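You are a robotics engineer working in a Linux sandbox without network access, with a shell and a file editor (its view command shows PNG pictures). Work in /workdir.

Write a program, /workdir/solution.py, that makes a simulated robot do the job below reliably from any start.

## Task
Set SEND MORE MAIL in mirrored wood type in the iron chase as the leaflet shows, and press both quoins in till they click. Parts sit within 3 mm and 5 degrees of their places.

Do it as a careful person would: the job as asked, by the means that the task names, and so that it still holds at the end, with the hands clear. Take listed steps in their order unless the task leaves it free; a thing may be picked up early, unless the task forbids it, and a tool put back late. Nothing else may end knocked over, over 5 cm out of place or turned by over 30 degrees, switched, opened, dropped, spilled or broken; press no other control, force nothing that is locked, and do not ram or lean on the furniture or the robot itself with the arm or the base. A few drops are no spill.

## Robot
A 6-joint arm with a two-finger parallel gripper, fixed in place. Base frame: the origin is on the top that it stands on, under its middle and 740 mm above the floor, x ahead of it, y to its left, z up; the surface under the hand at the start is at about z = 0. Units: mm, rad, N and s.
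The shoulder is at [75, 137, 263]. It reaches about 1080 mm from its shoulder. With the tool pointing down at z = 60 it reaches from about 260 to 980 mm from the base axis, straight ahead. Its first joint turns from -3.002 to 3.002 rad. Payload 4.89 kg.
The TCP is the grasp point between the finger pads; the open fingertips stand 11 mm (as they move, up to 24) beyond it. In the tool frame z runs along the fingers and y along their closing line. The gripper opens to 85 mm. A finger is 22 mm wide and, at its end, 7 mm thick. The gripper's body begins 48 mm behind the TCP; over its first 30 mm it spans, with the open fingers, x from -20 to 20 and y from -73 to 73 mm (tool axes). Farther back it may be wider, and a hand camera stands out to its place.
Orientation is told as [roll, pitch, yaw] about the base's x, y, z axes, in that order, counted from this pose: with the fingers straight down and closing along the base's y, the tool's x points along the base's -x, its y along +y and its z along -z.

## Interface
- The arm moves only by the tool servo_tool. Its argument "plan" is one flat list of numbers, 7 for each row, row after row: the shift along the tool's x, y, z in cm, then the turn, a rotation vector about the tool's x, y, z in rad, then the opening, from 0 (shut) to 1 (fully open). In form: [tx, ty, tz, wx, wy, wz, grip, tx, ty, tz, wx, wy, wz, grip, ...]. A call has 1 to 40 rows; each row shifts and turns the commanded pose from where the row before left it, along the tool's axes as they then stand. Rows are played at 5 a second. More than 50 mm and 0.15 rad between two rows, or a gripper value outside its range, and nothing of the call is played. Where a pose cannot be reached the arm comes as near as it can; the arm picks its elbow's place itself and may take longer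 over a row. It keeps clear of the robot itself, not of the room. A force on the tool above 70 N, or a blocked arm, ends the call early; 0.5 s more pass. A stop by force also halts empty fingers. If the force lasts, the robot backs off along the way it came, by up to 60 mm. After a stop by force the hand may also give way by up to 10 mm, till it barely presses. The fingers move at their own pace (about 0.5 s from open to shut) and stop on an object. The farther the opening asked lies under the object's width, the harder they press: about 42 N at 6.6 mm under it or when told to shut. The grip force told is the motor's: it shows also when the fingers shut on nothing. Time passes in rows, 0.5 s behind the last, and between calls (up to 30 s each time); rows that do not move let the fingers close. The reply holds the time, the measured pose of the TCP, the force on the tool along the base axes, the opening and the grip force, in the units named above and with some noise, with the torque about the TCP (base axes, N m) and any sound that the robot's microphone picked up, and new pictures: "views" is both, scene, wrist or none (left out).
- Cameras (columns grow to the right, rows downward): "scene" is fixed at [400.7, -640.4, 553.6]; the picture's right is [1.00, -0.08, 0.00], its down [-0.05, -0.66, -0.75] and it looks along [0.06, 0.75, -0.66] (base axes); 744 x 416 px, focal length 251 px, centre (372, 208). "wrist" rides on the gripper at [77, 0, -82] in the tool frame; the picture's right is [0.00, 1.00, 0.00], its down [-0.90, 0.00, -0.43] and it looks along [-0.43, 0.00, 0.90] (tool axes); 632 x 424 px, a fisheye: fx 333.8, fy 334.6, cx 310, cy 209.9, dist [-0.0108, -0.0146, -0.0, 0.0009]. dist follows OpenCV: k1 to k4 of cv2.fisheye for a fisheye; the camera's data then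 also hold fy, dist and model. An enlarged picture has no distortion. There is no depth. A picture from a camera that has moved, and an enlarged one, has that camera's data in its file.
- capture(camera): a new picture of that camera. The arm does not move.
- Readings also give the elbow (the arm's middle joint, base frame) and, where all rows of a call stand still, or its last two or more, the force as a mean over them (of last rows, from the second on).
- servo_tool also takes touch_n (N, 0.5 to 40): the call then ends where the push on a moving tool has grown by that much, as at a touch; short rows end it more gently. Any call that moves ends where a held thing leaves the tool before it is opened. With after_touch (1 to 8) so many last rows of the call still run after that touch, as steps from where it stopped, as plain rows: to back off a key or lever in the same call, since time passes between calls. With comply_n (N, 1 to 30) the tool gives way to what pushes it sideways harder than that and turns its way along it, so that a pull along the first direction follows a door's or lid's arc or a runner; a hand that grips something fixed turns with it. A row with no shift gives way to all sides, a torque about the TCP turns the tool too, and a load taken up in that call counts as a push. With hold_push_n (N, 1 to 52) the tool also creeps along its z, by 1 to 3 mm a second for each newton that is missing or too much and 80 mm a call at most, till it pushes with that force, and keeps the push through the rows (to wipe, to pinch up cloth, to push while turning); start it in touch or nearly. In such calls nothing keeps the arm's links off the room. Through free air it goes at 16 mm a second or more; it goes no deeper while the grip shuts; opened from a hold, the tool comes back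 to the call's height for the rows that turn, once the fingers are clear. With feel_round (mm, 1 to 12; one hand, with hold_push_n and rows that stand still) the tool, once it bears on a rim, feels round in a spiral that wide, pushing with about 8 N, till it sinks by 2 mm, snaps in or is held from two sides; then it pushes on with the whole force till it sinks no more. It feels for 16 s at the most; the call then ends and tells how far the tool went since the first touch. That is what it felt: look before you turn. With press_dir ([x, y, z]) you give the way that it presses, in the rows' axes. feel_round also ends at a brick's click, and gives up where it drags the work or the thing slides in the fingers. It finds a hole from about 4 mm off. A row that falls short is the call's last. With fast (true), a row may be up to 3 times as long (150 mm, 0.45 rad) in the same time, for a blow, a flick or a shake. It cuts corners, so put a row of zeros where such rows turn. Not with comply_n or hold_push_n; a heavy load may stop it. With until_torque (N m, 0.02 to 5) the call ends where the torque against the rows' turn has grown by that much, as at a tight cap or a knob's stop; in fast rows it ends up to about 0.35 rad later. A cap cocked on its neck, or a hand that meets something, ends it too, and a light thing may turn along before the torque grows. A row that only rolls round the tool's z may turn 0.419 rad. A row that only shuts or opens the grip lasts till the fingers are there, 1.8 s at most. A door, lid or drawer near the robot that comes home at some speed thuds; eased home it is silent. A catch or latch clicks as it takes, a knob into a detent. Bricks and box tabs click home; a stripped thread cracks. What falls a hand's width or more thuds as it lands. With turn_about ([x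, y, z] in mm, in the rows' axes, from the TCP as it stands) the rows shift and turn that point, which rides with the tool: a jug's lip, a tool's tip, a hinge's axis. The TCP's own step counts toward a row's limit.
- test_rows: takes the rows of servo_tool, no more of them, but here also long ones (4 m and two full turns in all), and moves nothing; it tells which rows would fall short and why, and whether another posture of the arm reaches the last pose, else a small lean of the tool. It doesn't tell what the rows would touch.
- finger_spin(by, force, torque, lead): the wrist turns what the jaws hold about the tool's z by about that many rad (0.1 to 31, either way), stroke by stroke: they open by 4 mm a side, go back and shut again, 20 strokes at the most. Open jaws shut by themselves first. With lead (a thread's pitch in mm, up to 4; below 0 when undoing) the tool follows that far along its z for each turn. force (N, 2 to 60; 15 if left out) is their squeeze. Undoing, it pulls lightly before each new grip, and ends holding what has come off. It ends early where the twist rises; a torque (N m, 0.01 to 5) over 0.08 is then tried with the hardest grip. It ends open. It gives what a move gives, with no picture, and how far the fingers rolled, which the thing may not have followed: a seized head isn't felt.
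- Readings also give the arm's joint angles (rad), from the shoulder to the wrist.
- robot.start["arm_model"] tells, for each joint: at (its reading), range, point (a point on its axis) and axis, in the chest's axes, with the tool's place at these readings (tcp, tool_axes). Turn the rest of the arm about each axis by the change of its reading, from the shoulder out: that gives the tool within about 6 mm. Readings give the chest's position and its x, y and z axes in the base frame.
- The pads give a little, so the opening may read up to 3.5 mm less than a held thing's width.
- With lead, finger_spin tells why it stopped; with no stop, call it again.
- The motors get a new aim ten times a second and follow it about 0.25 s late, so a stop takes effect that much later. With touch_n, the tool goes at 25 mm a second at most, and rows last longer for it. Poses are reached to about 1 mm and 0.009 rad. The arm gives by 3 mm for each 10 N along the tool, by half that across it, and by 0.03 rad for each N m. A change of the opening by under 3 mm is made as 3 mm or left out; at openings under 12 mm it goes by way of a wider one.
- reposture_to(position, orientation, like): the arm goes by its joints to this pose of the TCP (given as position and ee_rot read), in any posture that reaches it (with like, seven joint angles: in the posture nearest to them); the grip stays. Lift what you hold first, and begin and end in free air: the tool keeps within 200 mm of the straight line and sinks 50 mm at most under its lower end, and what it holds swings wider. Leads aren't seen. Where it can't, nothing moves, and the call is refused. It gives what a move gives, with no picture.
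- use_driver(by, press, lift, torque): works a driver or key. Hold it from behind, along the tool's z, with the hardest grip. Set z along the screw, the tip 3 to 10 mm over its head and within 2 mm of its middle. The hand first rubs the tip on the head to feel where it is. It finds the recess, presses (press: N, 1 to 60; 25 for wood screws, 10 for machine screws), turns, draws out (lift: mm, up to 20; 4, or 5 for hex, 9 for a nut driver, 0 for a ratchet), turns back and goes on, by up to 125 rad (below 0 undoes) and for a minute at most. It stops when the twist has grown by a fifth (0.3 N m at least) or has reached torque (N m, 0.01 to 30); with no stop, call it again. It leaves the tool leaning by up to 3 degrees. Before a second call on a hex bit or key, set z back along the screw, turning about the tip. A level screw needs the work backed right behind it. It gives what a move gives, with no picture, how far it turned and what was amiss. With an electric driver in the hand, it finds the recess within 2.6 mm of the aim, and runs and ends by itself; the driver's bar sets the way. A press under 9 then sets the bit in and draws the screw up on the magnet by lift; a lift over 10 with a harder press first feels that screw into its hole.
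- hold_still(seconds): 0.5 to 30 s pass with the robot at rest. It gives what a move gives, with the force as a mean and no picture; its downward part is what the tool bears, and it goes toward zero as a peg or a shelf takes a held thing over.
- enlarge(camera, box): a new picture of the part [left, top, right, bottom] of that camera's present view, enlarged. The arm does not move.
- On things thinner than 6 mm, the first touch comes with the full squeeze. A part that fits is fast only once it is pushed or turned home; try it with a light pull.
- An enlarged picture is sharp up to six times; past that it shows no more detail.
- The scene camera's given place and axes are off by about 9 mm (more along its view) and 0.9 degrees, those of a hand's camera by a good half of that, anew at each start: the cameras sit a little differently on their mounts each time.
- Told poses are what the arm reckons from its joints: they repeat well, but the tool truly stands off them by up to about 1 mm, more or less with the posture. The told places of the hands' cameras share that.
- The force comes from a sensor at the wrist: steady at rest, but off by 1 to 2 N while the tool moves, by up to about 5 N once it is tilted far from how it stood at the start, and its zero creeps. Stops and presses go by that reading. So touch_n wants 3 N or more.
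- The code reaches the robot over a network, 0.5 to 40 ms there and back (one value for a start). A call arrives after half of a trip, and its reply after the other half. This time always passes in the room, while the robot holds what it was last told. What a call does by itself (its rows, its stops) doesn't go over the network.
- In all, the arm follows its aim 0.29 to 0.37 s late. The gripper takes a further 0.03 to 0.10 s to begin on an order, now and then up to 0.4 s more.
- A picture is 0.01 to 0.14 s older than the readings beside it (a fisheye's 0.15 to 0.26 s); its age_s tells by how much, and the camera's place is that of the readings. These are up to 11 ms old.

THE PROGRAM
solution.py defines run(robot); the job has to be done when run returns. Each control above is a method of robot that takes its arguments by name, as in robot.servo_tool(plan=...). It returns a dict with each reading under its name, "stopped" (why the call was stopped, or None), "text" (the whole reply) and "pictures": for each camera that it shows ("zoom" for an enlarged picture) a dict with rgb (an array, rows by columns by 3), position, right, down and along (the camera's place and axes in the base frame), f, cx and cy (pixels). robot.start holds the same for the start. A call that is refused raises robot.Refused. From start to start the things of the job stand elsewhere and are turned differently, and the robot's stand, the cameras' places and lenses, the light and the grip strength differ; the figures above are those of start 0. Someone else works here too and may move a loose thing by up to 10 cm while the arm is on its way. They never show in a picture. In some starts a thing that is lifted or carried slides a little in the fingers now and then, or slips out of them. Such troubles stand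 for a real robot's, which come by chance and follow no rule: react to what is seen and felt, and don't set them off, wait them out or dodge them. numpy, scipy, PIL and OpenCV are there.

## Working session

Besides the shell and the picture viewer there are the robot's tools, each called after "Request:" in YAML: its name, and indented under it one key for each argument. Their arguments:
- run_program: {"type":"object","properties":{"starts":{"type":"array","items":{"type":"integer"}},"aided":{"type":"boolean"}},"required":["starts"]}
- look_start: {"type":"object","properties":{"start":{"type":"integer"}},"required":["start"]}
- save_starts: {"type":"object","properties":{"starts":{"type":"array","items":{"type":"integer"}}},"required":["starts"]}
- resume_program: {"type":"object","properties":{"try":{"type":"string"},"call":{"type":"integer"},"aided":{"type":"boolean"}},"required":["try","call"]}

Start 0 reads:
time: 0.0
position: [456.1, 90.1, 347.7]
ee_rot: [0.0, 0.0, 0.0]
ft_force: [0.0, 0.0, 0.0]
torque: [0.0, 0.0, 0.0]
opening: 85.2
gripper_force: 0.1
joint angles: [-0.112, -0.236, 0.0, 2.028, 1.794, 1.571, -0.112]
elbow: [-38.1, 18.0, 676.1]
chest position: [0.2, -0.1, 263.0]
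chest axes: [[1.0, 0.0, 0.0], [0.0, 1.0, 0.0], [0.0, 0.0, 1.0]]
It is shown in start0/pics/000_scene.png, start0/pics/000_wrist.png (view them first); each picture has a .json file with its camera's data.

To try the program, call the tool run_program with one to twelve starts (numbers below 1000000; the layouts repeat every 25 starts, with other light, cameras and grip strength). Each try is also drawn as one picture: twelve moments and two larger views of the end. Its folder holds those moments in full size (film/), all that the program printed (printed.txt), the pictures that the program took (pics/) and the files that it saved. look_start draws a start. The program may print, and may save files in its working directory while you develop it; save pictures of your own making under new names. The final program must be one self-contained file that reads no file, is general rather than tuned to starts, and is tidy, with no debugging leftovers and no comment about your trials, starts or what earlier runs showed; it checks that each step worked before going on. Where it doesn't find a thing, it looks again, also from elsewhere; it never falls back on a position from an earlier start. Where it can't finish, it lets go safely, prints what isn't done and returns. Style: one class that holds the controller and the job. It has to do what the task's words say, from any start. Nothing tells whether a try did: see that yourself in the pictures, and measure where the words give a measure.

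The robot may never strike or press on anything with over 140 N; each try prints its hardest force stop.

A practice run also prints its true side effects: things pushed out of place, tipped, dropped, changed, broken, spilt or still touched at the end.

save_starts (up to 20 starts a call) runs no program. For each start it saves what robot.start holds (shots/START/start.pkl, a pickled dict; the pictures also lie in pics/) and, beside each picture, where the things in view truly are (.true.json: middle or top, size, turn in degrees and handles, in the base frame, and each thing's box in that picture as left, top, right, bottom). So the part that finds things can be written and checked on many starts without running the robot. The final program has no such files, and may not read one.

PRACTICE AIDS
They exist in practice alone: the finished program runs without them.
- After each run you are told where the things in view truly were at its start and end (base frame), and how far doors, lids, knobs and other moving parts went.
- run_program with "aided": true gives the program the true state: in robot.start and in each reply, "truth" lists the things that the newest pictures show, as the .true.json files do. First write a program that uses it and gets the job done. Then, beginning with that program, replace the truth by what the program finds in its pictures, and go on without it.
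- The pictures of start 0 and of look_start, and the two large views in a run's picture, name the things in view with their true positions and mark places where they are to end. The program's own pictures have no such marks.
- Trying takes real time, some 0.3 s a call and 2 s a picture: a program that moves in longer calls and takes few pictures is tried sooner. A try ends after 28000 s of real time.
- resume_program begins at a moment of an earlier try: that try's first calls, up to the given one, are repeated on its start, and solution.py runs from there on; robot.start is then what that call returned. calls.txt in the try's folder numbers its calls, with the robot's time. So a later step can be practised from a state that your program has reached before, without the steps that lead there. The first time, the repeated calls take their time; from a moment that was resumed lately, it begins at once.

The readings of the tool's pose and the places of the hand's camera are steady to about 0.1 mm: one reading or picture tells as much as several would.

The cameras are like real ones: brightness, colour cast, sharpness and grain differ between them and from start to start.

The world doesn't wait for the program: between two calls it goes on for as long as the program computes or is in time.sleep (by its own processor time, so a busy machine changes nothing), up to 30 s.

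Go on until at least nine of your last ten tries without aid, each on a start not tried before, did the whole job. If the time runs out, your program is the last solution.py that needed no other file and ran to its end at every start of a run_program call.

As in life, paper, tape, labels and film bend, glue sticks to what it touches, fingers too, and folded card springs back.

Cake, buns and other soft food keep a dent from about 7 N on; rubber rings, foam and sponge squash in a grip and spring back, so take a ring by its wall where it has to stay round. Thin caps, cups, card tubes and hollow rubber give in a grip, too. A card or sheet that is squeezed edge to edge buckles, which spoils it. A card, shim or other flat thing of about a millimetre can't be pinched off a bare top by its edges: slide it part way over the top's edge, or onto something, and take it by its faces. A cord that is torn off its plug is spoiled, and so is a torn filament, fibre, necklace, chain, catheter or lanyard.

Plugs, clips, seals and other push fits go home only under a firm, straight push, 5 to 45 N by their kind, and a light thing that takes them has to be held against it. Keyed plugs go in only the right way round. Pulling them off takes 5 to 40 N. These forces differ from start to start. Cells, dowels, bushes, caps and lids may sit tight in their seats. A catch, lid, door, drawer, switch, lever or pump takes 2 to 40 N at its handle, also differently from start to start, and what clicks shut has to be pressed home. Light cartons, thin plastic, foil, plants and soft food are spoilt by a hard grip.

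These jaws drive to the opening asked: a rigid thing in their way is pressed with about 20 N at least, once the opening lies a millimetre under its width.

```bash
cd /workdir; ls -laR . | head -50; cat start0/pics/*.json; nproc; free -g; python3 -c "import cv2, scipy, numpy, sys; print(cv2.__version__, scipy.__version__, numpy.__version__, sys.version)"
```

```text
.:
total 16
drwxr-xr-x  4 agent agent 4096 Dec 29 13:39 .
drwxr-xr-x 22 root  root  4096 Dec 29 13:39 ..
drwxr-xr-x  2 agent agent 4096 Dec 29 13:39 pics
drwxr-xr-x  3 agent agent 4096 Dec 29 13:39 start0

./pics:
total 8
drwxr-xr-x 2 agent agent 4096 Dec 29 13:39 .
drwxr-xr-x 4 agent agent 4096 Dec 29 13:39 ..

./start0:
total 12
drwxr-xr-x 3 agent agent 4096 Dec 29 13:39 .
drwxr-xr-x 4 agent agent 4096 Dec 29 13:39 ..
drwxr-xr-x 2 agent agent 4096 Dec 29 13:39 pics

./start0/pics:
total 940
drwxr-xr-x 2 agent agent   4096 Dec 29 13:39 .
drwxr-xr-x 3 agent agent   4096 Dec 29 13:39 ..
-rw-r--r-- 1 agent agent    195 Jan  1  1970 000_scene.json
-rw-r--r-- 1 agent agent 528372 Jan  1  1970 000_scene.png
-rw-r--r-- 1 agent agent    268 Jan  1  1970 000_wrist.json
-rw-r--r-- 1 agent agent 415152 Jan  1  1970 000_wrist.png
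{"position": [400.7, -640.4, 553.6], "right": [0.9969, -0.0781, 0.0], "down": [-0.0515, -0.6583, -0.751], "along": [0.0586, 0.7487, -0.6603], "f": 250.6, "cx": 372.0, "cy": 208.0, "age_s": 0.048}{"position": [379.6, 89.6, 429.4], "right": [-0.0001, 1.0, -0.0004], "down": [0.9022, 0.0003, 0.4314], "along": [0.4314, -0.0003, -0.9022], "f": 333.8, "cx": 310.0, "cy": 209.9, "fy": 334.6, "dist": [-0.0108, -0.0146, -0.0, 0.0009], "model": "fisheye", "age_s": 0.231}2
               total        used        free      shared  buff/cache   available
Mem:               3           0           3           0           0           3
Swap:              0           0           0
4.12.0 1.16.1 2.3.5 3.13.15 (main, Aug  5 2026, 12:25:43) [GCC 15.3.0]
```

View /workdir/start0/pics/000_scene.png

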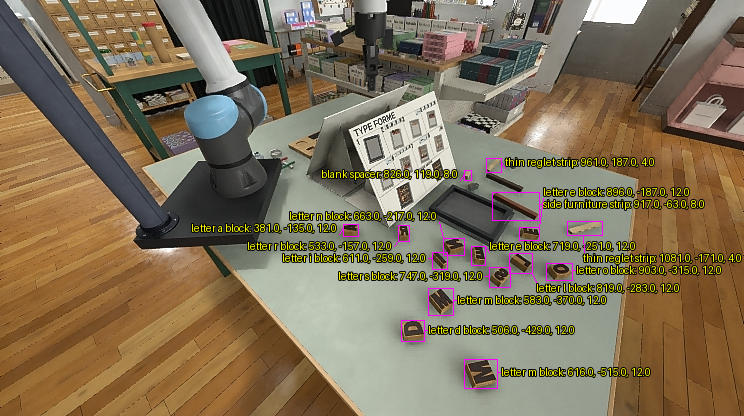

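View /workdir/start0/pics/000_wrist.png

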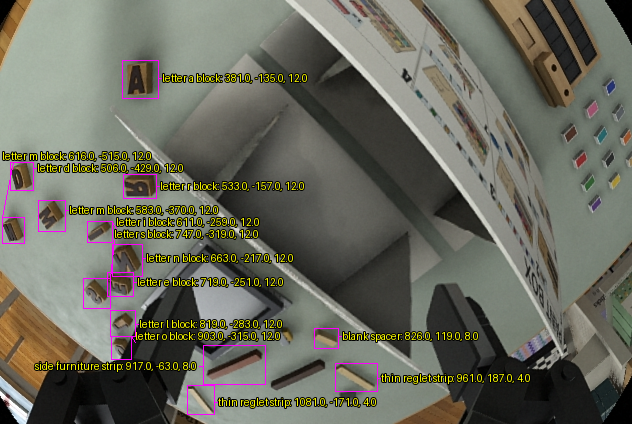

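Request:
save_starts:
  starts: [0,1,2,3,4,5,6,7,8,9,10,11]

```text
shots/0: start.pkl, pics/000_scene.true.json, pics/000_wrist.true.json
shots/1: start.pkl, pics/000_scene.true.json, pics/000_wrist.true.json
shots/2: start.pkl, pics/000_scene.true.json, pics/000_wrist.true.json
shots/3: start.pkl, pics/000_scene.true.json, pics/000_wrist.true.json
shots/4: start.pkl, pics/000_scene.true.json, pics/000_wrist.true.json
shots/5: start.pkl, pics/000_scene.true.json, pics/000_wrist.true.json
shots/6: start.pkl, pics/000_scene.true.json, pics/000_wrist.true.json
shots/7: start.pkl, pics/000_scene.true.json, pics/000_wrist.true.json
shots/8: start.pkl, pics/000_scene.true.json, pics/000_wrist.true.json
shots/9: start.pkl, pics/000_scene.true.json, pics/000_wrist.true.json
shots/10: start.pkl, pics/000_scene.true.json, pics/000_wrist.true.json
shots/11: start.pkl, pics/000_scene.true.json, pics/000_wrist.true.json
```

Request:
look_start:
  start: 1

```text
time: 0.0
position: [398.7, 374.1, 285.1]
ee_rot: [0.0, 0.0, 0.0]
ft_force: [0.0, 0.0, 0.0]
torque: [0.0, 0.0, 0.0]
opening: 85.1
gripper_force: 0.0
joint angles: [0.567, 0.068, 0.0, 1.923, 1.991, 1.571, 0.567]
elbow: [80.1, 21.0, 687.0]
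chest position: [-0.0, -0.1, 263.1]
chest axes: [[1.0, -0.0002, 0.0], [0.0002, 1.0, 0.0], [0.0, 0.0, 1.0]]
pictures: runs/002_start1/pics/000_scene.png, runs/002_start1/pics/000_wrist.png
```

```bash
cd /workdir; cat shots/0/pics/000_scene.true.json; echo; python3 -c "
import pickle
d=pickle.load(open('shots/0/start.pkl','rb'))
for k,v in d.items():
    if k=='pictures':
        for c,p in v.items():
            print(c,{a:(b if a!='rgb' else b.shape) for a,b in p.items()})
    else: print(k,repr(v))
"
```

```text
{"time_s": 0.0, "things": [{"name": "side furniture strip", "centre": [917.0, -63.0, 8.0], "size": [17.0, 143.0, 16.0], "yaw": 36.0, "tilt": 0, "foot_top_z": [0.0, 16.0], "box": [492, 192, 539, 220]}, {"name": "letter s block", "centre": [747.0, -319.0, 12.0], "size": [27.0, 42.0, 23.0], "yaw": -57.0, "tilt": 0, "foot_top_z": [0.0, 23.0], "box": [489, 267, 510, 287]}, {"name": "letter e block", "centre": [719.0, -251.0, 12.0], "size": [24.0, 42.0, 23.0], "yaw": -12.0, "tilt": 0, "foot_top_z": [0.0, 23.0], "box": [471, 246, 485, 265]}, {"name": "letter n block", "centre": [663.0, -217.0, 12.0], "size": [32.0, 42.0, 23.0], "yaw": 105.0, "tilt": 0, "foot_top_z": [0.0, 23.0], "box": [443, 238, 464, 255]}, {"name": "letter d block", "centre": [506.0, -429.0, 12.0], "size": [31.0, 42.0, 23.0], "yaw": -88.0, "tilt": 0, "foot_top_z": [0.0, 23.0], "box": [401, 320, 424, 341]}, {"name": "thin reglet strip", "centre": [961.0, 187.0, 4.0], "size": [114.0, 8.0, 16.0], "yaw": -137.0, "tilt": 90, "foot_top_z": [0.0, 9.0], "box": [486, 158, 501, 172]}, {"name": "letter m block", "centre": [616.0, -515.0, 12.0], "size": [35.0, 42.0, 23.0], "yaw": 96.0, "tilt": 0, "foot_top_z": [0.0, 23.0], "box": [464, 359, 497, 388]}, {"name": "letter o block", "centre": [903.0, -315.0, 12.0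], "size": [29.0, 42.0, 23.0], "yaw": 99.0, "tilt": 0, "foot_top_z": [0.0, 23.0], "box": [546, 263, 572, 280]}, {"name": "letter r block", "centre": [533.0, -157.0, 12.0], "size": [26.0, 42.0, 23.0], "yaw": -2.0, "tilt": 0, "foot_top_z": [0.0, 23.0], "box": [398, 225, 409, 241]}, {"name": "letter e block", "centre": [896.0, -187.0, 12.0], "size": [24.0, 42.0, 23.0], "yaw": -109.0, "tilt": 0, "foot_top_z": [0.0, 23.0], "box": [519, 227, 539, 240]}, {"name": "thin reglet strip", "centre": [1081.0, -171.0, 4.0], "size": [114.0, 8.0, 16.0], "yaw": 13.0, "tilt": 90, "foot_top_z": [0.0, 9.0], "box": [567, 221, 602, 235]}, {"name": "letter m block", "centre": [583.0, -370.0, 12.0], "size": [35.0, 42.0, 23.0], "yaw": 27.0, "tilt": 0, "foot_top_z": [0.0, 23.0], "box": [428, 288, 453, 315]}, {"name": "letter a block", "centre": [381.0, -135.0, 12.0], "size": [30.0, 42.0, 23.0], "yaw": 86.0, "tilt": 0, "foot_top_z": [0.0, 23.0], "box": [343, 224, 358, 236]}, {"name": "letter i block", "centre": [611.0, -259.0, 12.0], "size": [13.0, 42.0, 23.0], "yaw": 25.0, "tilt": 0, "foot_top_z": [0.0, 23.0], "box": [432, 252, 447, 269]}, {"name": "letter l block", "centre": [819.0, -283.0, 12.0], "size": [22.0, 42.0, 23.0], "yaw": 33.0, "tilt": 0, "foot_top_z": [0.0, 23.0], "box": [509, 253, 532, 273]}, {"name": "blank spacer", "centre": [826.0, 119.0, 8.0], "size": [14.0, 42.0, 16.0], "yaw": 146.0, "tilt": 0, "foot_top_z": [0.0, 16.0], "box": [464, 170, 471, 180]}]}
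stopped None
text 'time: 0.0\nposition: [456.1, 90.1, 347.7]\nee_rot: [0.0, 0.0, 0.0]\nft_force: [0.0, 0.0, 0.0]\ntorque: [0.0, 0.0, 0.0]\nopening: 85.2\ngripper_force: 0.1\njoint angles: [-0.112, -0.236, 0.0, 2.028, 1.794, 1.571, -0.112]\nelbow: [-38.1, 18.0, 676.1]\nchest position: [0.2, -0.1, 263.0]\nchest axes: [[1.0, 0.0, 0.0], [0.0, 1.0, 0.0], [0.0, 0.0, 1.0]]'
time 0.0
position [456.1, 90.1, 347.7]
ee_rot [0.0, 0.0, 0.0]
ft_force [0.0, 0.0, 0.0]
torque [0.0, 0.0, 0.0]
opening 85.2
gripper_force 0.1
joint angles [-0.112, -0.236, 0.0, 2.028, 1.794, 1.571, -0.112]
elbow [-38.1, 18.0, 676.1]
chest position [0.2, -0.1, 263.0]
chest axes [[1.0, 0.0, 0.0], [0.0, 1.0, 0.0], [0.0, 0.0, 1.0]]
scene {'position': array([ 400.7, -640.4,  553.6]), 'right': array([ 0.9969, -0.0781,  0.    ]), 'down': array([-0.0515, -0.6583, -0.751 ]), 'along': array([ 0.0586,  0.7487, -0.6603]), 'f': 250.6, 'cx': 372.0, 'cy': 208.0, 'age_s': 0.048, 'rgb': (416, 744, 3)}
wrist {'position': array([379.6,  89.6, 429.4]), 'right': array([-1.e-04,  1.e+00, -4.e-04]), 'down': array([9.022e-01, 3.000e-04, 4.314e-01]), 'along': array([ 4.314e-01, -3.000e-04, -9.022e-01]), 'f': 333.8, 'cx': 310.0, 'cy': 209.9, 'fy': 334.6, 'dist': array([-0.0108, -0.0146, -0.    ,  0.0009]), 'model': 'fisheye', 'age_s': 0.231, 'rgb': (424, 632, 3)}
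arm_model {'at': [-0.1124, -0.23492, 0.0, 2.02877, 1.79367, 1.5708, -0.11205], 'range': [[-2.96706, 2.96706], [-1.65806, 1.95477], [0.0, 0.0], [0.03491, 2.86234], [-1.15192, 4.76475], [-2.96706, 2.96706], [-3.05433, 3.05433]], 'point': [[60.0, 0.0, 0.0], [75.5, 137.1, 0.0], [75.5, 137.1, 0.0], [-37.5, 18.1, 413.4], [342.3, -24.8, 326.7], [356.6, 101.4, 326.7], [456.0, 90.1, 226.7]], 'axis': [[0.0, 0.0, 1.0], [0.1122, 0.9937, 0.0], [0.0, 0.0, 0.0], [0.1122, 0.9937, 0.0], [-0.1122, -0.9937, 0.0], [-0.9937, 0.1122, 0.0], [0.0, -0.0001, -1.0]], 'slides': [False, False, False, False, False, False, False], 'tcp': [456.0, 90.1, 84.6], 'tool_axes': [[-1.0, 0.0004, 0.0], [0.0004, 1.0, -0.0001], [0.0, -0.0001, -1.0]]}
```

View /workdir/runs/002_start1/pics/000_scene.png

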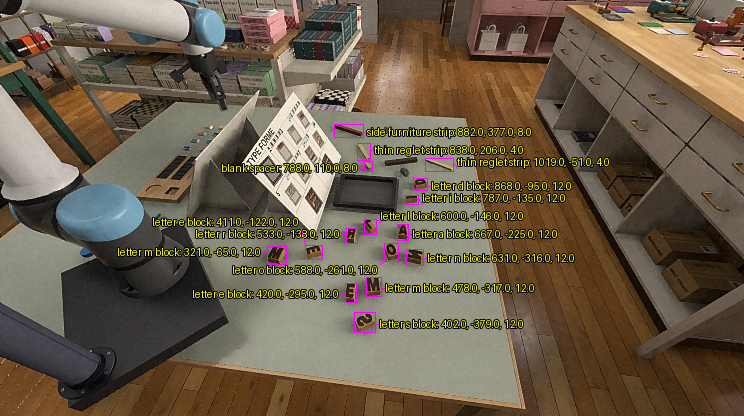

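View /workdir/runs/002_start1/pics/000_wrist.png

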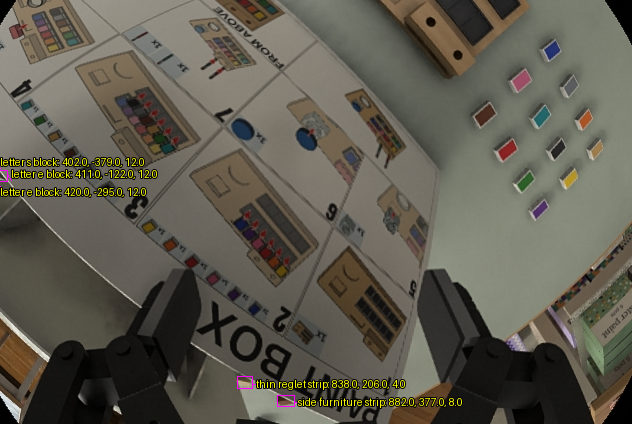

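```bash
cd /workdir; mkdir -p v; python3 -c "
import pickle,cv2,numpy as np
ims=[]
for s in range(12):
    d=pickle.load(open(f'shots/{s}/start.pkl','rb'))
    im=d['pictures']['scene']['rgb'][:,:,::-1].copy()
    cv2.putText(im,str(s),(10,30),0,1,(0,255,255),2)
    ims.append(im)
    print(s,d['position'],d['ee_rot'],d['pictures']['scene']['position'],d['pictures']['scene']['f'],d['pictures']['wrist']['f'],im.shape,d['pictures']['wrist']['rgb'].shape, d['chest position'])
for k in range(2):
    cv2.imwrite(f'v/sc{k}.png',np.vstack([np.hstack(ims[k*6+i*2:k*6+i*2+2]) for i in range(3)]))
"
cat > solution.py <<'E'
def run(robot):
    robot.enlarge(camera="scene", box=[330,80,470,230])
    robot.enlarge(camera="scene", box=[345,95,420,165])
    robot.enlarge(camera="scene", box=[385,85,460,155])
    robot.enlarge(camera="scene", box=[365,150,440,220])
    robot.enlarge(camera="scene", box=[400,130,475,200])
    r=robot.enlarge(camera="scene", box=[420,150,550,245])
    print(r)
    r=robot.enlarge(camera="scene", box=[420,220,580,320])
E
```

```text
0 [456.1, 90.1, 347.7] [0.0, 0.0, 0.0] [ 400.7 -640.4  553.6] 250.6 333.8 (416, 744, 3) (424, 632, 3) [0.2, -0.1, 263.0]
1 [398.7, 374.1, 285.1] [0.0, 0.0, 0.0] [ 225.5 -643.   712.9] 298.3 333.8 (416, 744, 3) (424, 632, 3) [-0.0, -0.1, 263.1]
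2 [420.6, -476.0, 346.1] [0.0, 0.0, 0.0] [  54.5 -639.8  555.7] 320.7 333.8 (416, 744, 3) (424, 632, 3) [0.0, 0.1, 263.0]
3 [509.0, 148.3, 319.5] [0.0, 0.0, 0.0] [ 398.9 -641.2  552.8] 250.9 333.8 (416, 744, 3) (424, 632, 3) [-0.1, 0.0, 263.1]
4 [190.4, -435.2, 255.3] [0.0, 0.0, 0.0] [ 397.5 -497.   709.9] 223.1 333.8 (416, 744, 3) (424, 632, 3) [-0.1, 0.1, 263.1]
5 [536.4, 140.0, 350.8] [0.0, 0.0, 0.0] [ 405.8 -642.   554.1] 290.9 333.8 (416, 744, 3) (424, 632, 3) [0.0, -0.1, 263.2]
6 [619.7, -23.5, 327.9] [0.0, 0.0, 0.0] [ 229.8 -499.1  553.9] 223.1 333.8 (416, 744, 3) (424, 632, 3) [0.1, -0.0, 262.9]
7 [518.1, 263.7, 247.4] [0.0, 0.0, 0.0] [ 404.1 -491.8  553.2] 334.2 333.8 (416, 744, 3) (424, 632, 3) [0.1, -0.1, 263.0]
8 [527.0, -97.1, 261.7] [0.0, 0.0, 0.002] [ 404.3 -497.4  710.3] 324.0 333.8 (416, 744, 3) (424, 632, 3) [-0.2, 0.0, 262.9]
9 [83.6, -595.0, 269.1] [0.002, -0.002, 0.0] [ 222.  -500.6  709.4] 275.3 333.8 (416, 744, 3) (424, 632, 3) [-0.0, -0.1, 263.1]
10 [759.4, 77.2, 155.7] [0.0, -0.002, 0.0] [ 405.1 -642.3  553.2] 306.5 333.8 (416, 744, 3) (424, 632, 3) [-0.0, 0.1, 263.2]
11 [403.5, -230.9, 281.9] [0.001, 0.0, -0.001] [ 222.8 -648.6  549.6] 223.1 333.8 (416, 744, 3) (424, 632, 3) [0.0, 0.0, 263.1]
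```

Request:
run_program:
  starts: [0]
  aided: true

```text
start 0: the program ran to its end; ended at 0 s after 7 calls; force stops 0; side effects: none; picture: runs/003_start0/film.png
truly, at the start (base frame, mm): side furniture strip middle [917.0, -63.0, 8.0], turned 36.0 degrees; letter s block middle [747.0, -319.0, 12.0], turned -57.0 degrees; letter e block middle [719.0, -251.0, 12.0], turned -12.0 degrees; letter n block middle [663.0, -217.0, 12.0], turned 105.0 degrees; letter d block middle [506.0, -429.0, 12.0], turned -88.0 degrees; thin reglet strip middle [961.0, 187.0, 4.0], turned -137.0 degrees; letter m block middle [616.0, -515.0, 12.0], turned 96.0 degrees; letter o block middle [903.0, -315.0, 12.0], turned 99.0 degrees; letter r block middle [533.0, -157.0, 12.0], turned -2.0 degrees; letter e block middle [896.0, -187.0, 12.0], turned -109.0 degrees; thin reglet strip middle [1081.0, -171.0, 4.0], turned 13.0 degrees; letter m block middle [583.0, -370.0, 12.0], turned 27.0 degrees; letter a block middle [381.0, -135.0, 12.0], turned 86.0 degrees; letter i block middle [611.0, -259.0, 12.0], turned 25.0 degrees; letter l block middle [819.0, -283.0, 12.0], turned 33.0 degrees; blank spacer middle [826.0, 119.0, 8.0], turned 146.0 degrees
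truly, at the end (base frame, mm): side furniture strip middle [917.0, -63.0, 8.0], turned 36.0 degrees; letter s block middle [747.0, -319.0, 12.0], turned -57.0 degrees; letter e block middle [719.0, -251.0, 12.0], turned -12.0 degrees; letter n block middle [663.0, -217.0, 12.0], turned 105.0 degrees; letter d block middle [506.0, -429.0, 12.0], turned -88.0 degrees; thin reglet strip middle [961.0, 187.0, 4.0], turned -137.0 degrees; letter m block middle [616.0, -515.0, 12.0], turned 96.0 degrees; letter o block middle [903.0, -315.0, 12.0], turned 99.0 degrees; letter r block middle [533.0, -157.0, 12.0], turned -2.0 degrees; letter e block middle [896.0, -187.0, 12.0], turned -109.0 degrees; thin reglet strip middle [1081.0, -171.0, 4.0], turned 13.0 degrees; letter m block middle [583.0, -370.0, 12.0], turned 27.0 degrees; letter a block middle [381.0, -135.0, 12.0], turned 86.0 degrees; letter i block middle [611.0, -259.0, 12.0], turned 25.0 degrees; letter l block middle [819.0, -283.0, 12.0], turned 33.0 degrees; blank spacer middle [826.0, 119.0, 8.0], turned 146.0 degrees
 [29.0, 42.0, 23.0], 'yaw': 99.0, 'tilt': 0, 'foot_top_z': [0.0, 23.0]}, {'name': 'letter r block', 'centre': [533.0, -157.0, 12.0], 'size': [26.0, 42.0, 23.0], 'yaw': -2.0, 'tilt': 0, 'foot_top_z': [0.0, 23.0]}, {'name': 'letter e block', 'centre': [896.0, -187.0, 12.0], 'size': [24.0, 42.0, 23.0], 'yaw': -109.0, 'tilt': 0, 'foot_top_z': [0.0, 23.0]}, {'name': 'thin reglet strip', 'centre': [1081.0, -171.0, 4.0], 'size': [114.0, 8.0, 16.0], 'yaw': 13.0, 'tilt': 90, 'foot_top_z': [0.0, 9.0]}, {'name': 'letter m block', 'centre': [583.0, -370.0, 12.0], 'size': [35.0, 42.0, 23.0], 'yaw': 27.0, 'tilt': 0, 'foot_top_z': [0.0, 23.0]}, {'name': 'letter a block', 'centre': [381.0, -135.0, 12.0],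 'size': [30.0, 42.0, 23.0], 'yaw': 86.0, 'tilt': 0, 'foot_top_z': [0.0, 23.0]}, {'name': 'letter i block', 'centre': [611.0, -259.0, 12.0], 'size': [13.0, 42.0, 23.0], 'yaw': 25.0, 'tilt': 0, 'foot_top_z': [0.0, 23.0]}, {'name': 'letter l block', 'centre': [819.0, -283.0, 12.0], 'size': [22.0, 42.0, 23.0], 'yaw': 33.0, 'tilt': 0, 'foot_top_z': [0.0, 23.0]}, {'name': 'blank spacer', 'centre': [826.0, 119.0, 8.0], 'size': [14.0, 42.0, 16.0], 'yaw': 146.0, 'tilt': 0, 'foot_top_z': [0.0, 16.0]}], 'pictures': {'zoom': {'position': array([ 400.7, -640.4,  553.6]), 'right': array([ 0.9969, -0.0781,  0.    ]), 'down': array([-0.0515, -0.6583, -0.751 ]), 'along': array([ 0.0586,  0.7487, -0.6603]), 'f': 1097.2, 'cx': -122.8, 'cy': 254.0, 'age_s': 0.048, 'rgb': array([[[166, 162, 153],
        [244, 242, 232],
        [168, 167, 158],
        ...,
        [134,  97,  64],
        [134,  98,  65],
        [133,  96,  62]],

       [[224, 223, 214],
        [ 63,  64,  56],
        [129, 130, 123],
        ...,
        [138, 103,  70],
        [138, 102,  68],
        [138, 102,  68]],

       [[ 77,  80,  73],
        [195, 199, 194],
        [182, 186, 181],
        ...,
        [136, 101,  68],
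        [136, 100,  66],
        [136,  99,  65]],

       ...,

       [[127, 134, 119],
        [130, 137, 121],
        [132, 139, 123],
        ...,
        [126, 133, 120],
        [127, 133, 120],
        [126, 133, 120]],

       [[125, 131, 117],
        [128, 134, 119],
        [129, 136, 121],
        ...,
        [127, 134, 120],
        [129, 135, 122],
        [127, 133, 120]],

       [[128, 135, 121],
        [131, 137, 122],
        [131, 138, 122],
        ...,
        [128, 135, 120],
        [130, 136, 123],
        [130, 136, 122]]], shape=(416, 744, 3), dtype=uint8)}}}
```

View /workdir/v/sc0.png

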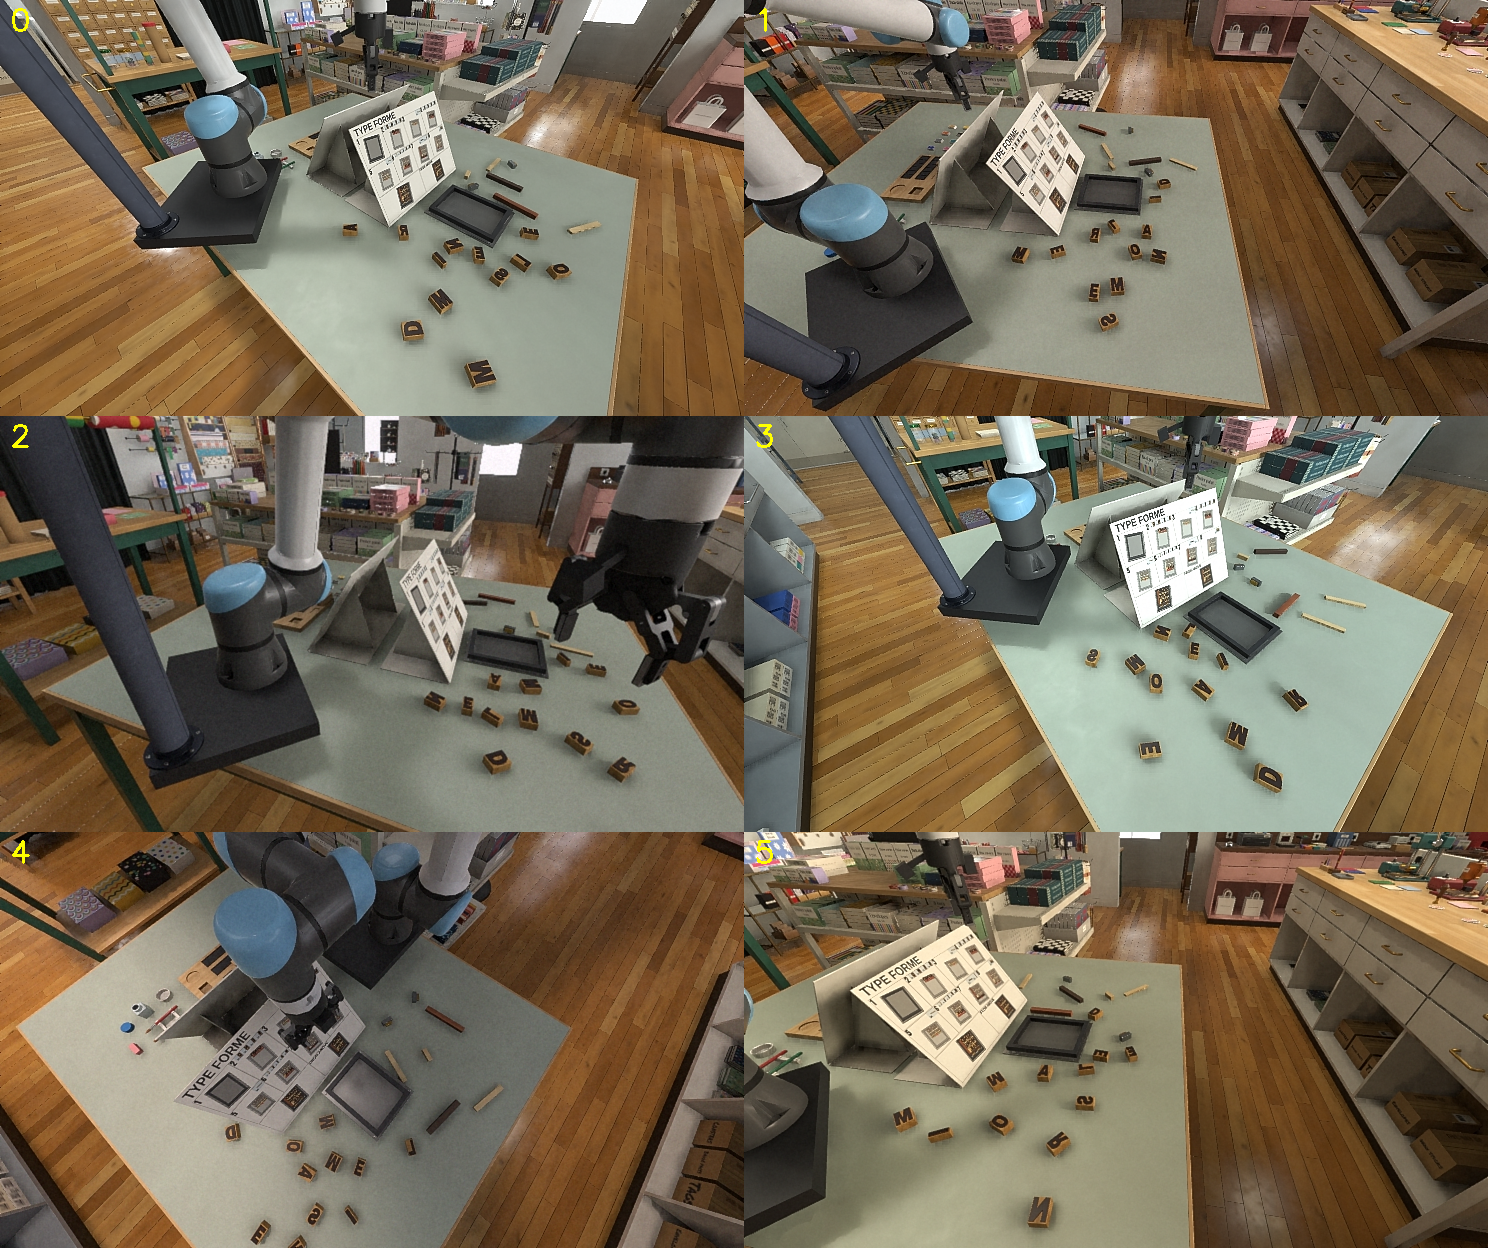

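View /workdir/v/sc1.png

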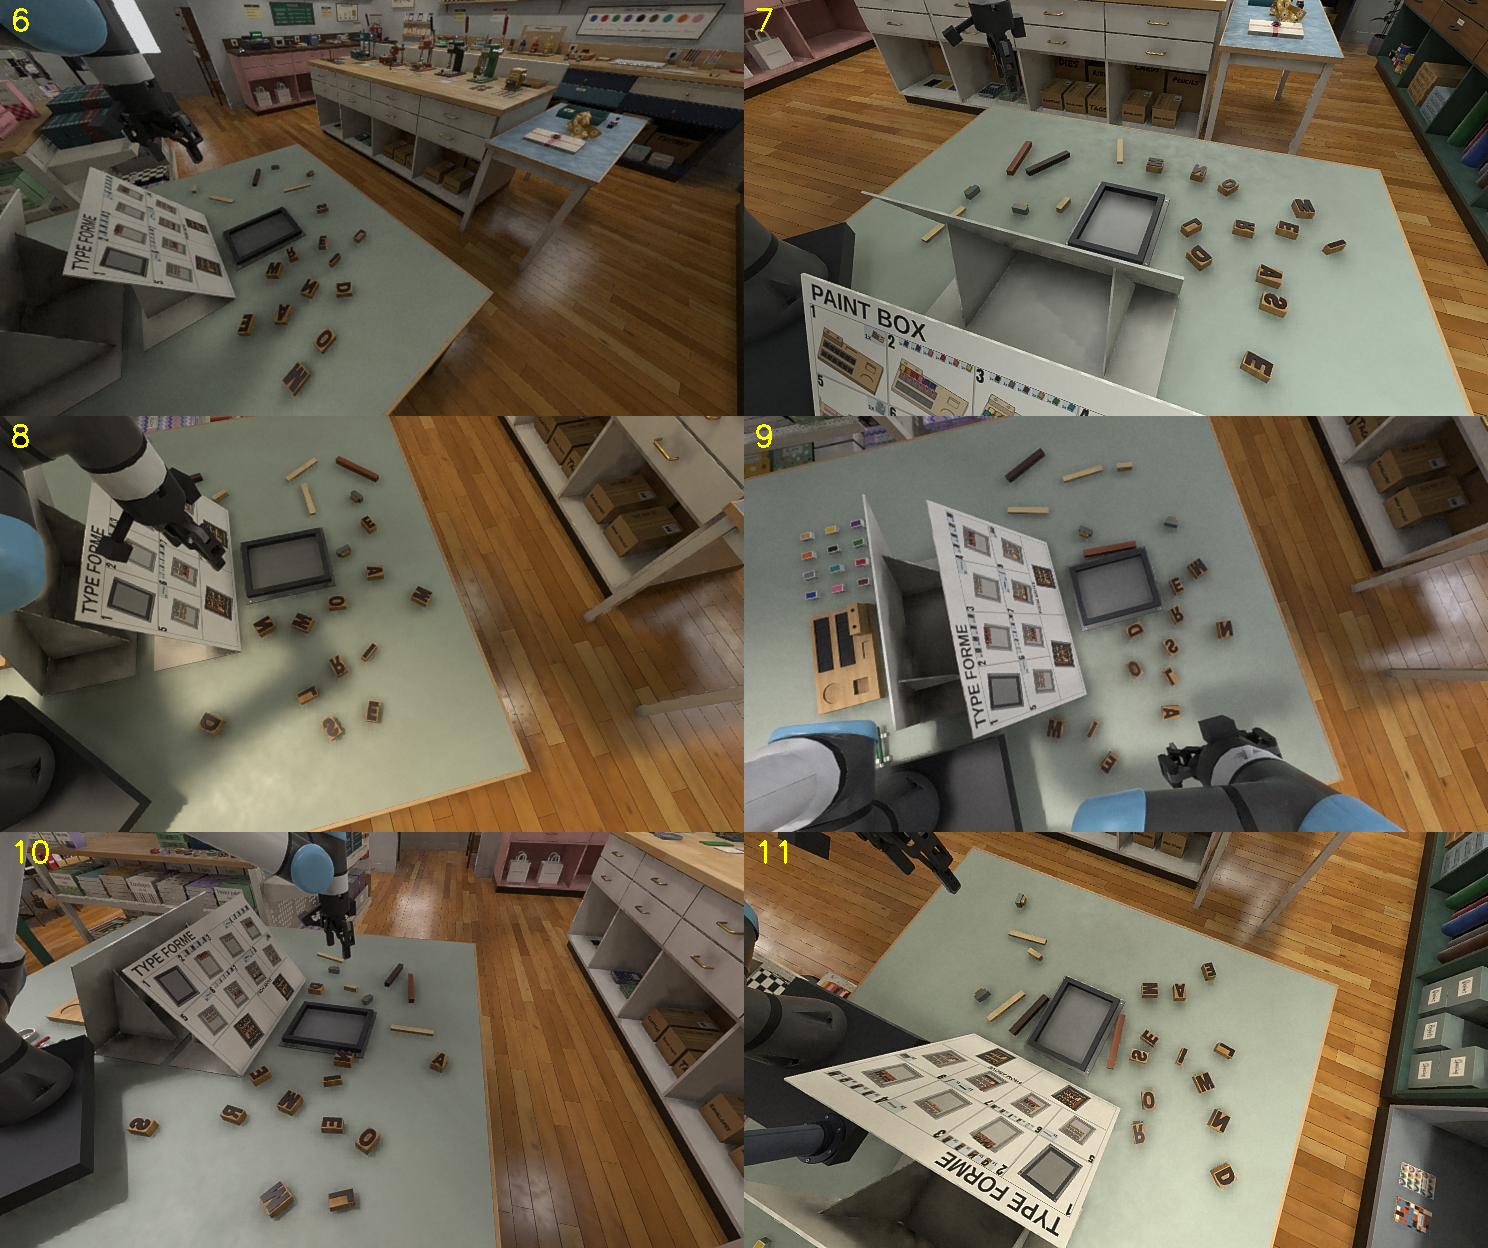

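```bash
cd /workdir; ls -R runs/003_start0; cat runs/003_start0/calls.txt; head -c 3000 runs/003_start0/printed.txt
```

```text
runs/003_start0:
calls.txt
film
film.png
pics
printed.txt
solution.py

runs/003_start0/film:
00_0s.png
01_0s.png
02_0s.png
03_0s.png
04_0s.png
05_0s.png
06_0s.png
07_0s.png
08_0s.png
09_0s.png
10_0s.png
11_0s.png

runs/003_start0/pics:
000_scene.json
000_scene.png
000_wrist.json
000_wrist.png
001_zoom.json
001_zoom.png
002_zoom.json
002_zoom.png
003_zoom.json
003_zoom.png
004_zoom.json
004_zoom.png
005_zoom.json
005_zoom.png
006_zoom.json
006_zoom.png
007_zoom.json
007_zoom.png
1 0.0 s enlarge
2 0.1 s enlarge
3 0.1 s enlarge
4 0.1 s enlarge
5 0.2 s enlarge
6 0.2 s enlarge
7 0.2 s enlarge
{'stopped': None, 'text': '4.38 times; it has an f, cx and cy of its own', '4.38 times; it has an f, cx and cy of its own': '', 'truth': [{'name': 'side furniture strip', 'centre': [917.0, -63.0, 8.0], 'size': [17.0, 143.0, 16.0], 'yaw': 36.0, 'tilt': 0, 'foot_top_z': [0.0, 16.0]}, {'name': 'letter s block', 'centre': [747.0, -319.0, 12.0], 'size': [27.0, 42.0, 23.0], 'yaw': -57.0, 'tilt': 0, 'foot_top_z': [0.0, 23.0]}, {'name': 'letter e block', 'centre': [719.0, -251.0, 12.0], 'size': [24.0, 42.0, 23.0], 'yaw': -12.0, 'tilt': 0, 'foot_top_z': [0.0, 23.0]}, {'name': 'letter n block', 'centre': [663.0, -217.0, 12.0], 'size': [32.0, 42.0, 23.0], 'yaw': 105.0, 'tilt': 0, 'foot_top_z': [0.0, 23.0]}, {'name': 'letter d block', 'centre': [506.0, -429.0, 12.0], 'size': [31.0, 42.0, 23.0], 'yaw': -88.0, 'tilt': 0, 'foot_top_z': [0.0, 23.0]}, {'name': 'thin reglet strip', 'centre': [961.0, 187.0, 4.0], 'size': [114.0, 8.0, 16.0], 'yaw': -137.0, 'tilt': 90, 'foot_top_z': [0.0, 9.0]}, {'name': 'letter m block', 'centre': [616.0, -515.0, 12.0], 'size': [35.0, 42.0, 23.0],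 'yaw': 96.0, 'tilt': 0, 'foot_top_z': [0.0, 23.0]}, {'name': 'letter o block', 'centre': [903.0, -315.0, 12.0], 'size': [29.0, 42.0, 23.0], 'yaw': 99.0, 'tilt': 0, 'foot_top_z': [0.0, 23.0]}, {'name': 'letter r block', 'centre': [533.0, -157.0, 12.0], 'size': [26.0, 42.0, 23.0], 'yaw': -2.0, 'tilt': 0, 'foot_top_z': [0.0, 23.0]}, {'name': 'letter e block', 'centre': [896.0, -187.0, 12.0], 'size': [24.0, 42.0, 23.0], 'yaw': -109.0, 'tilt': 0, 'foot_top_z': [0.0, 23.0]}, {'name': 'thin reglet strip', 'centre': [1081.0, -171.0, 4.0], 'size': [114.0, 8.0, 16.0], 'yaw': 13.0, 'tilt': 90, 'foot_top_z': [0.0, 9.0]}, {'name': 'letter m block', 'centre': [583.0, -370.0, 12.0], 'size': [35.0, 42.0, 23.0], 'yaw': 27.0, 'tilt': 0, 'foot_top_z': [0.0, 23.0]}, {'name': 'letter a block', 'centre': [381.0, -135.0, 12.0], 'size': [30.0, 42.0, 23.0], 'yaw': 86.0, 'tilt': 0, 'foot_top_z': [0.0, 23.0]}, {'name': 'letter i block', 'centre': [611.0, -259.0, 12.0], 'size': [13.0, 42.0, 23.0], 'yaw': 25.0, 'tilt': 0, 'foot_top_z': [0.0, 23.0]}, {'name': 'letter l block', 'centre': [819.0, -283.0, 12.0], 'size': [22.0, 42.0, 23.0], 'yaw': 33.0, 'tilt': 0, 'foot_top_z': [0.0, 23.0]}, {'name': 'blank spacer', 'centre': [826.0, 119.0, 8.0], 'size': [14.0, 42.0, 16.0], 'yaw': 146.0, 'tilt': 0, 'foot_top_z': [0.0, 16.0]}], 'pictures': {'zoom': {'position': array([ 400.7, -640.4,  553.6]), 'right': array([ 0.9969, -0.0781,  0.    ]), 'down': array([-0.0515, -0.6583, -0.751 ]), 'along': array([ 0.0586,  0.7487, -0.6603]), 'f': 1097.2, 'cx': -122.8, 'cy': 254.0, 'age_s': 0.048, 'rgb': array([[[166, 162, 153],
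        [244, 242, 232],
        [168, 167, 158],
        ...,
        [134,  97,  64],
        [134,  98,  65],
        [133,  96,  62]],

       [[224, 223, 214],
        [ 63,  64,  56],
        [129, 130, 123],
        ...,
        [138, 103,  70],
        [138, 102,  68],
        [138, 102,  68]],

       [[ 77,
```

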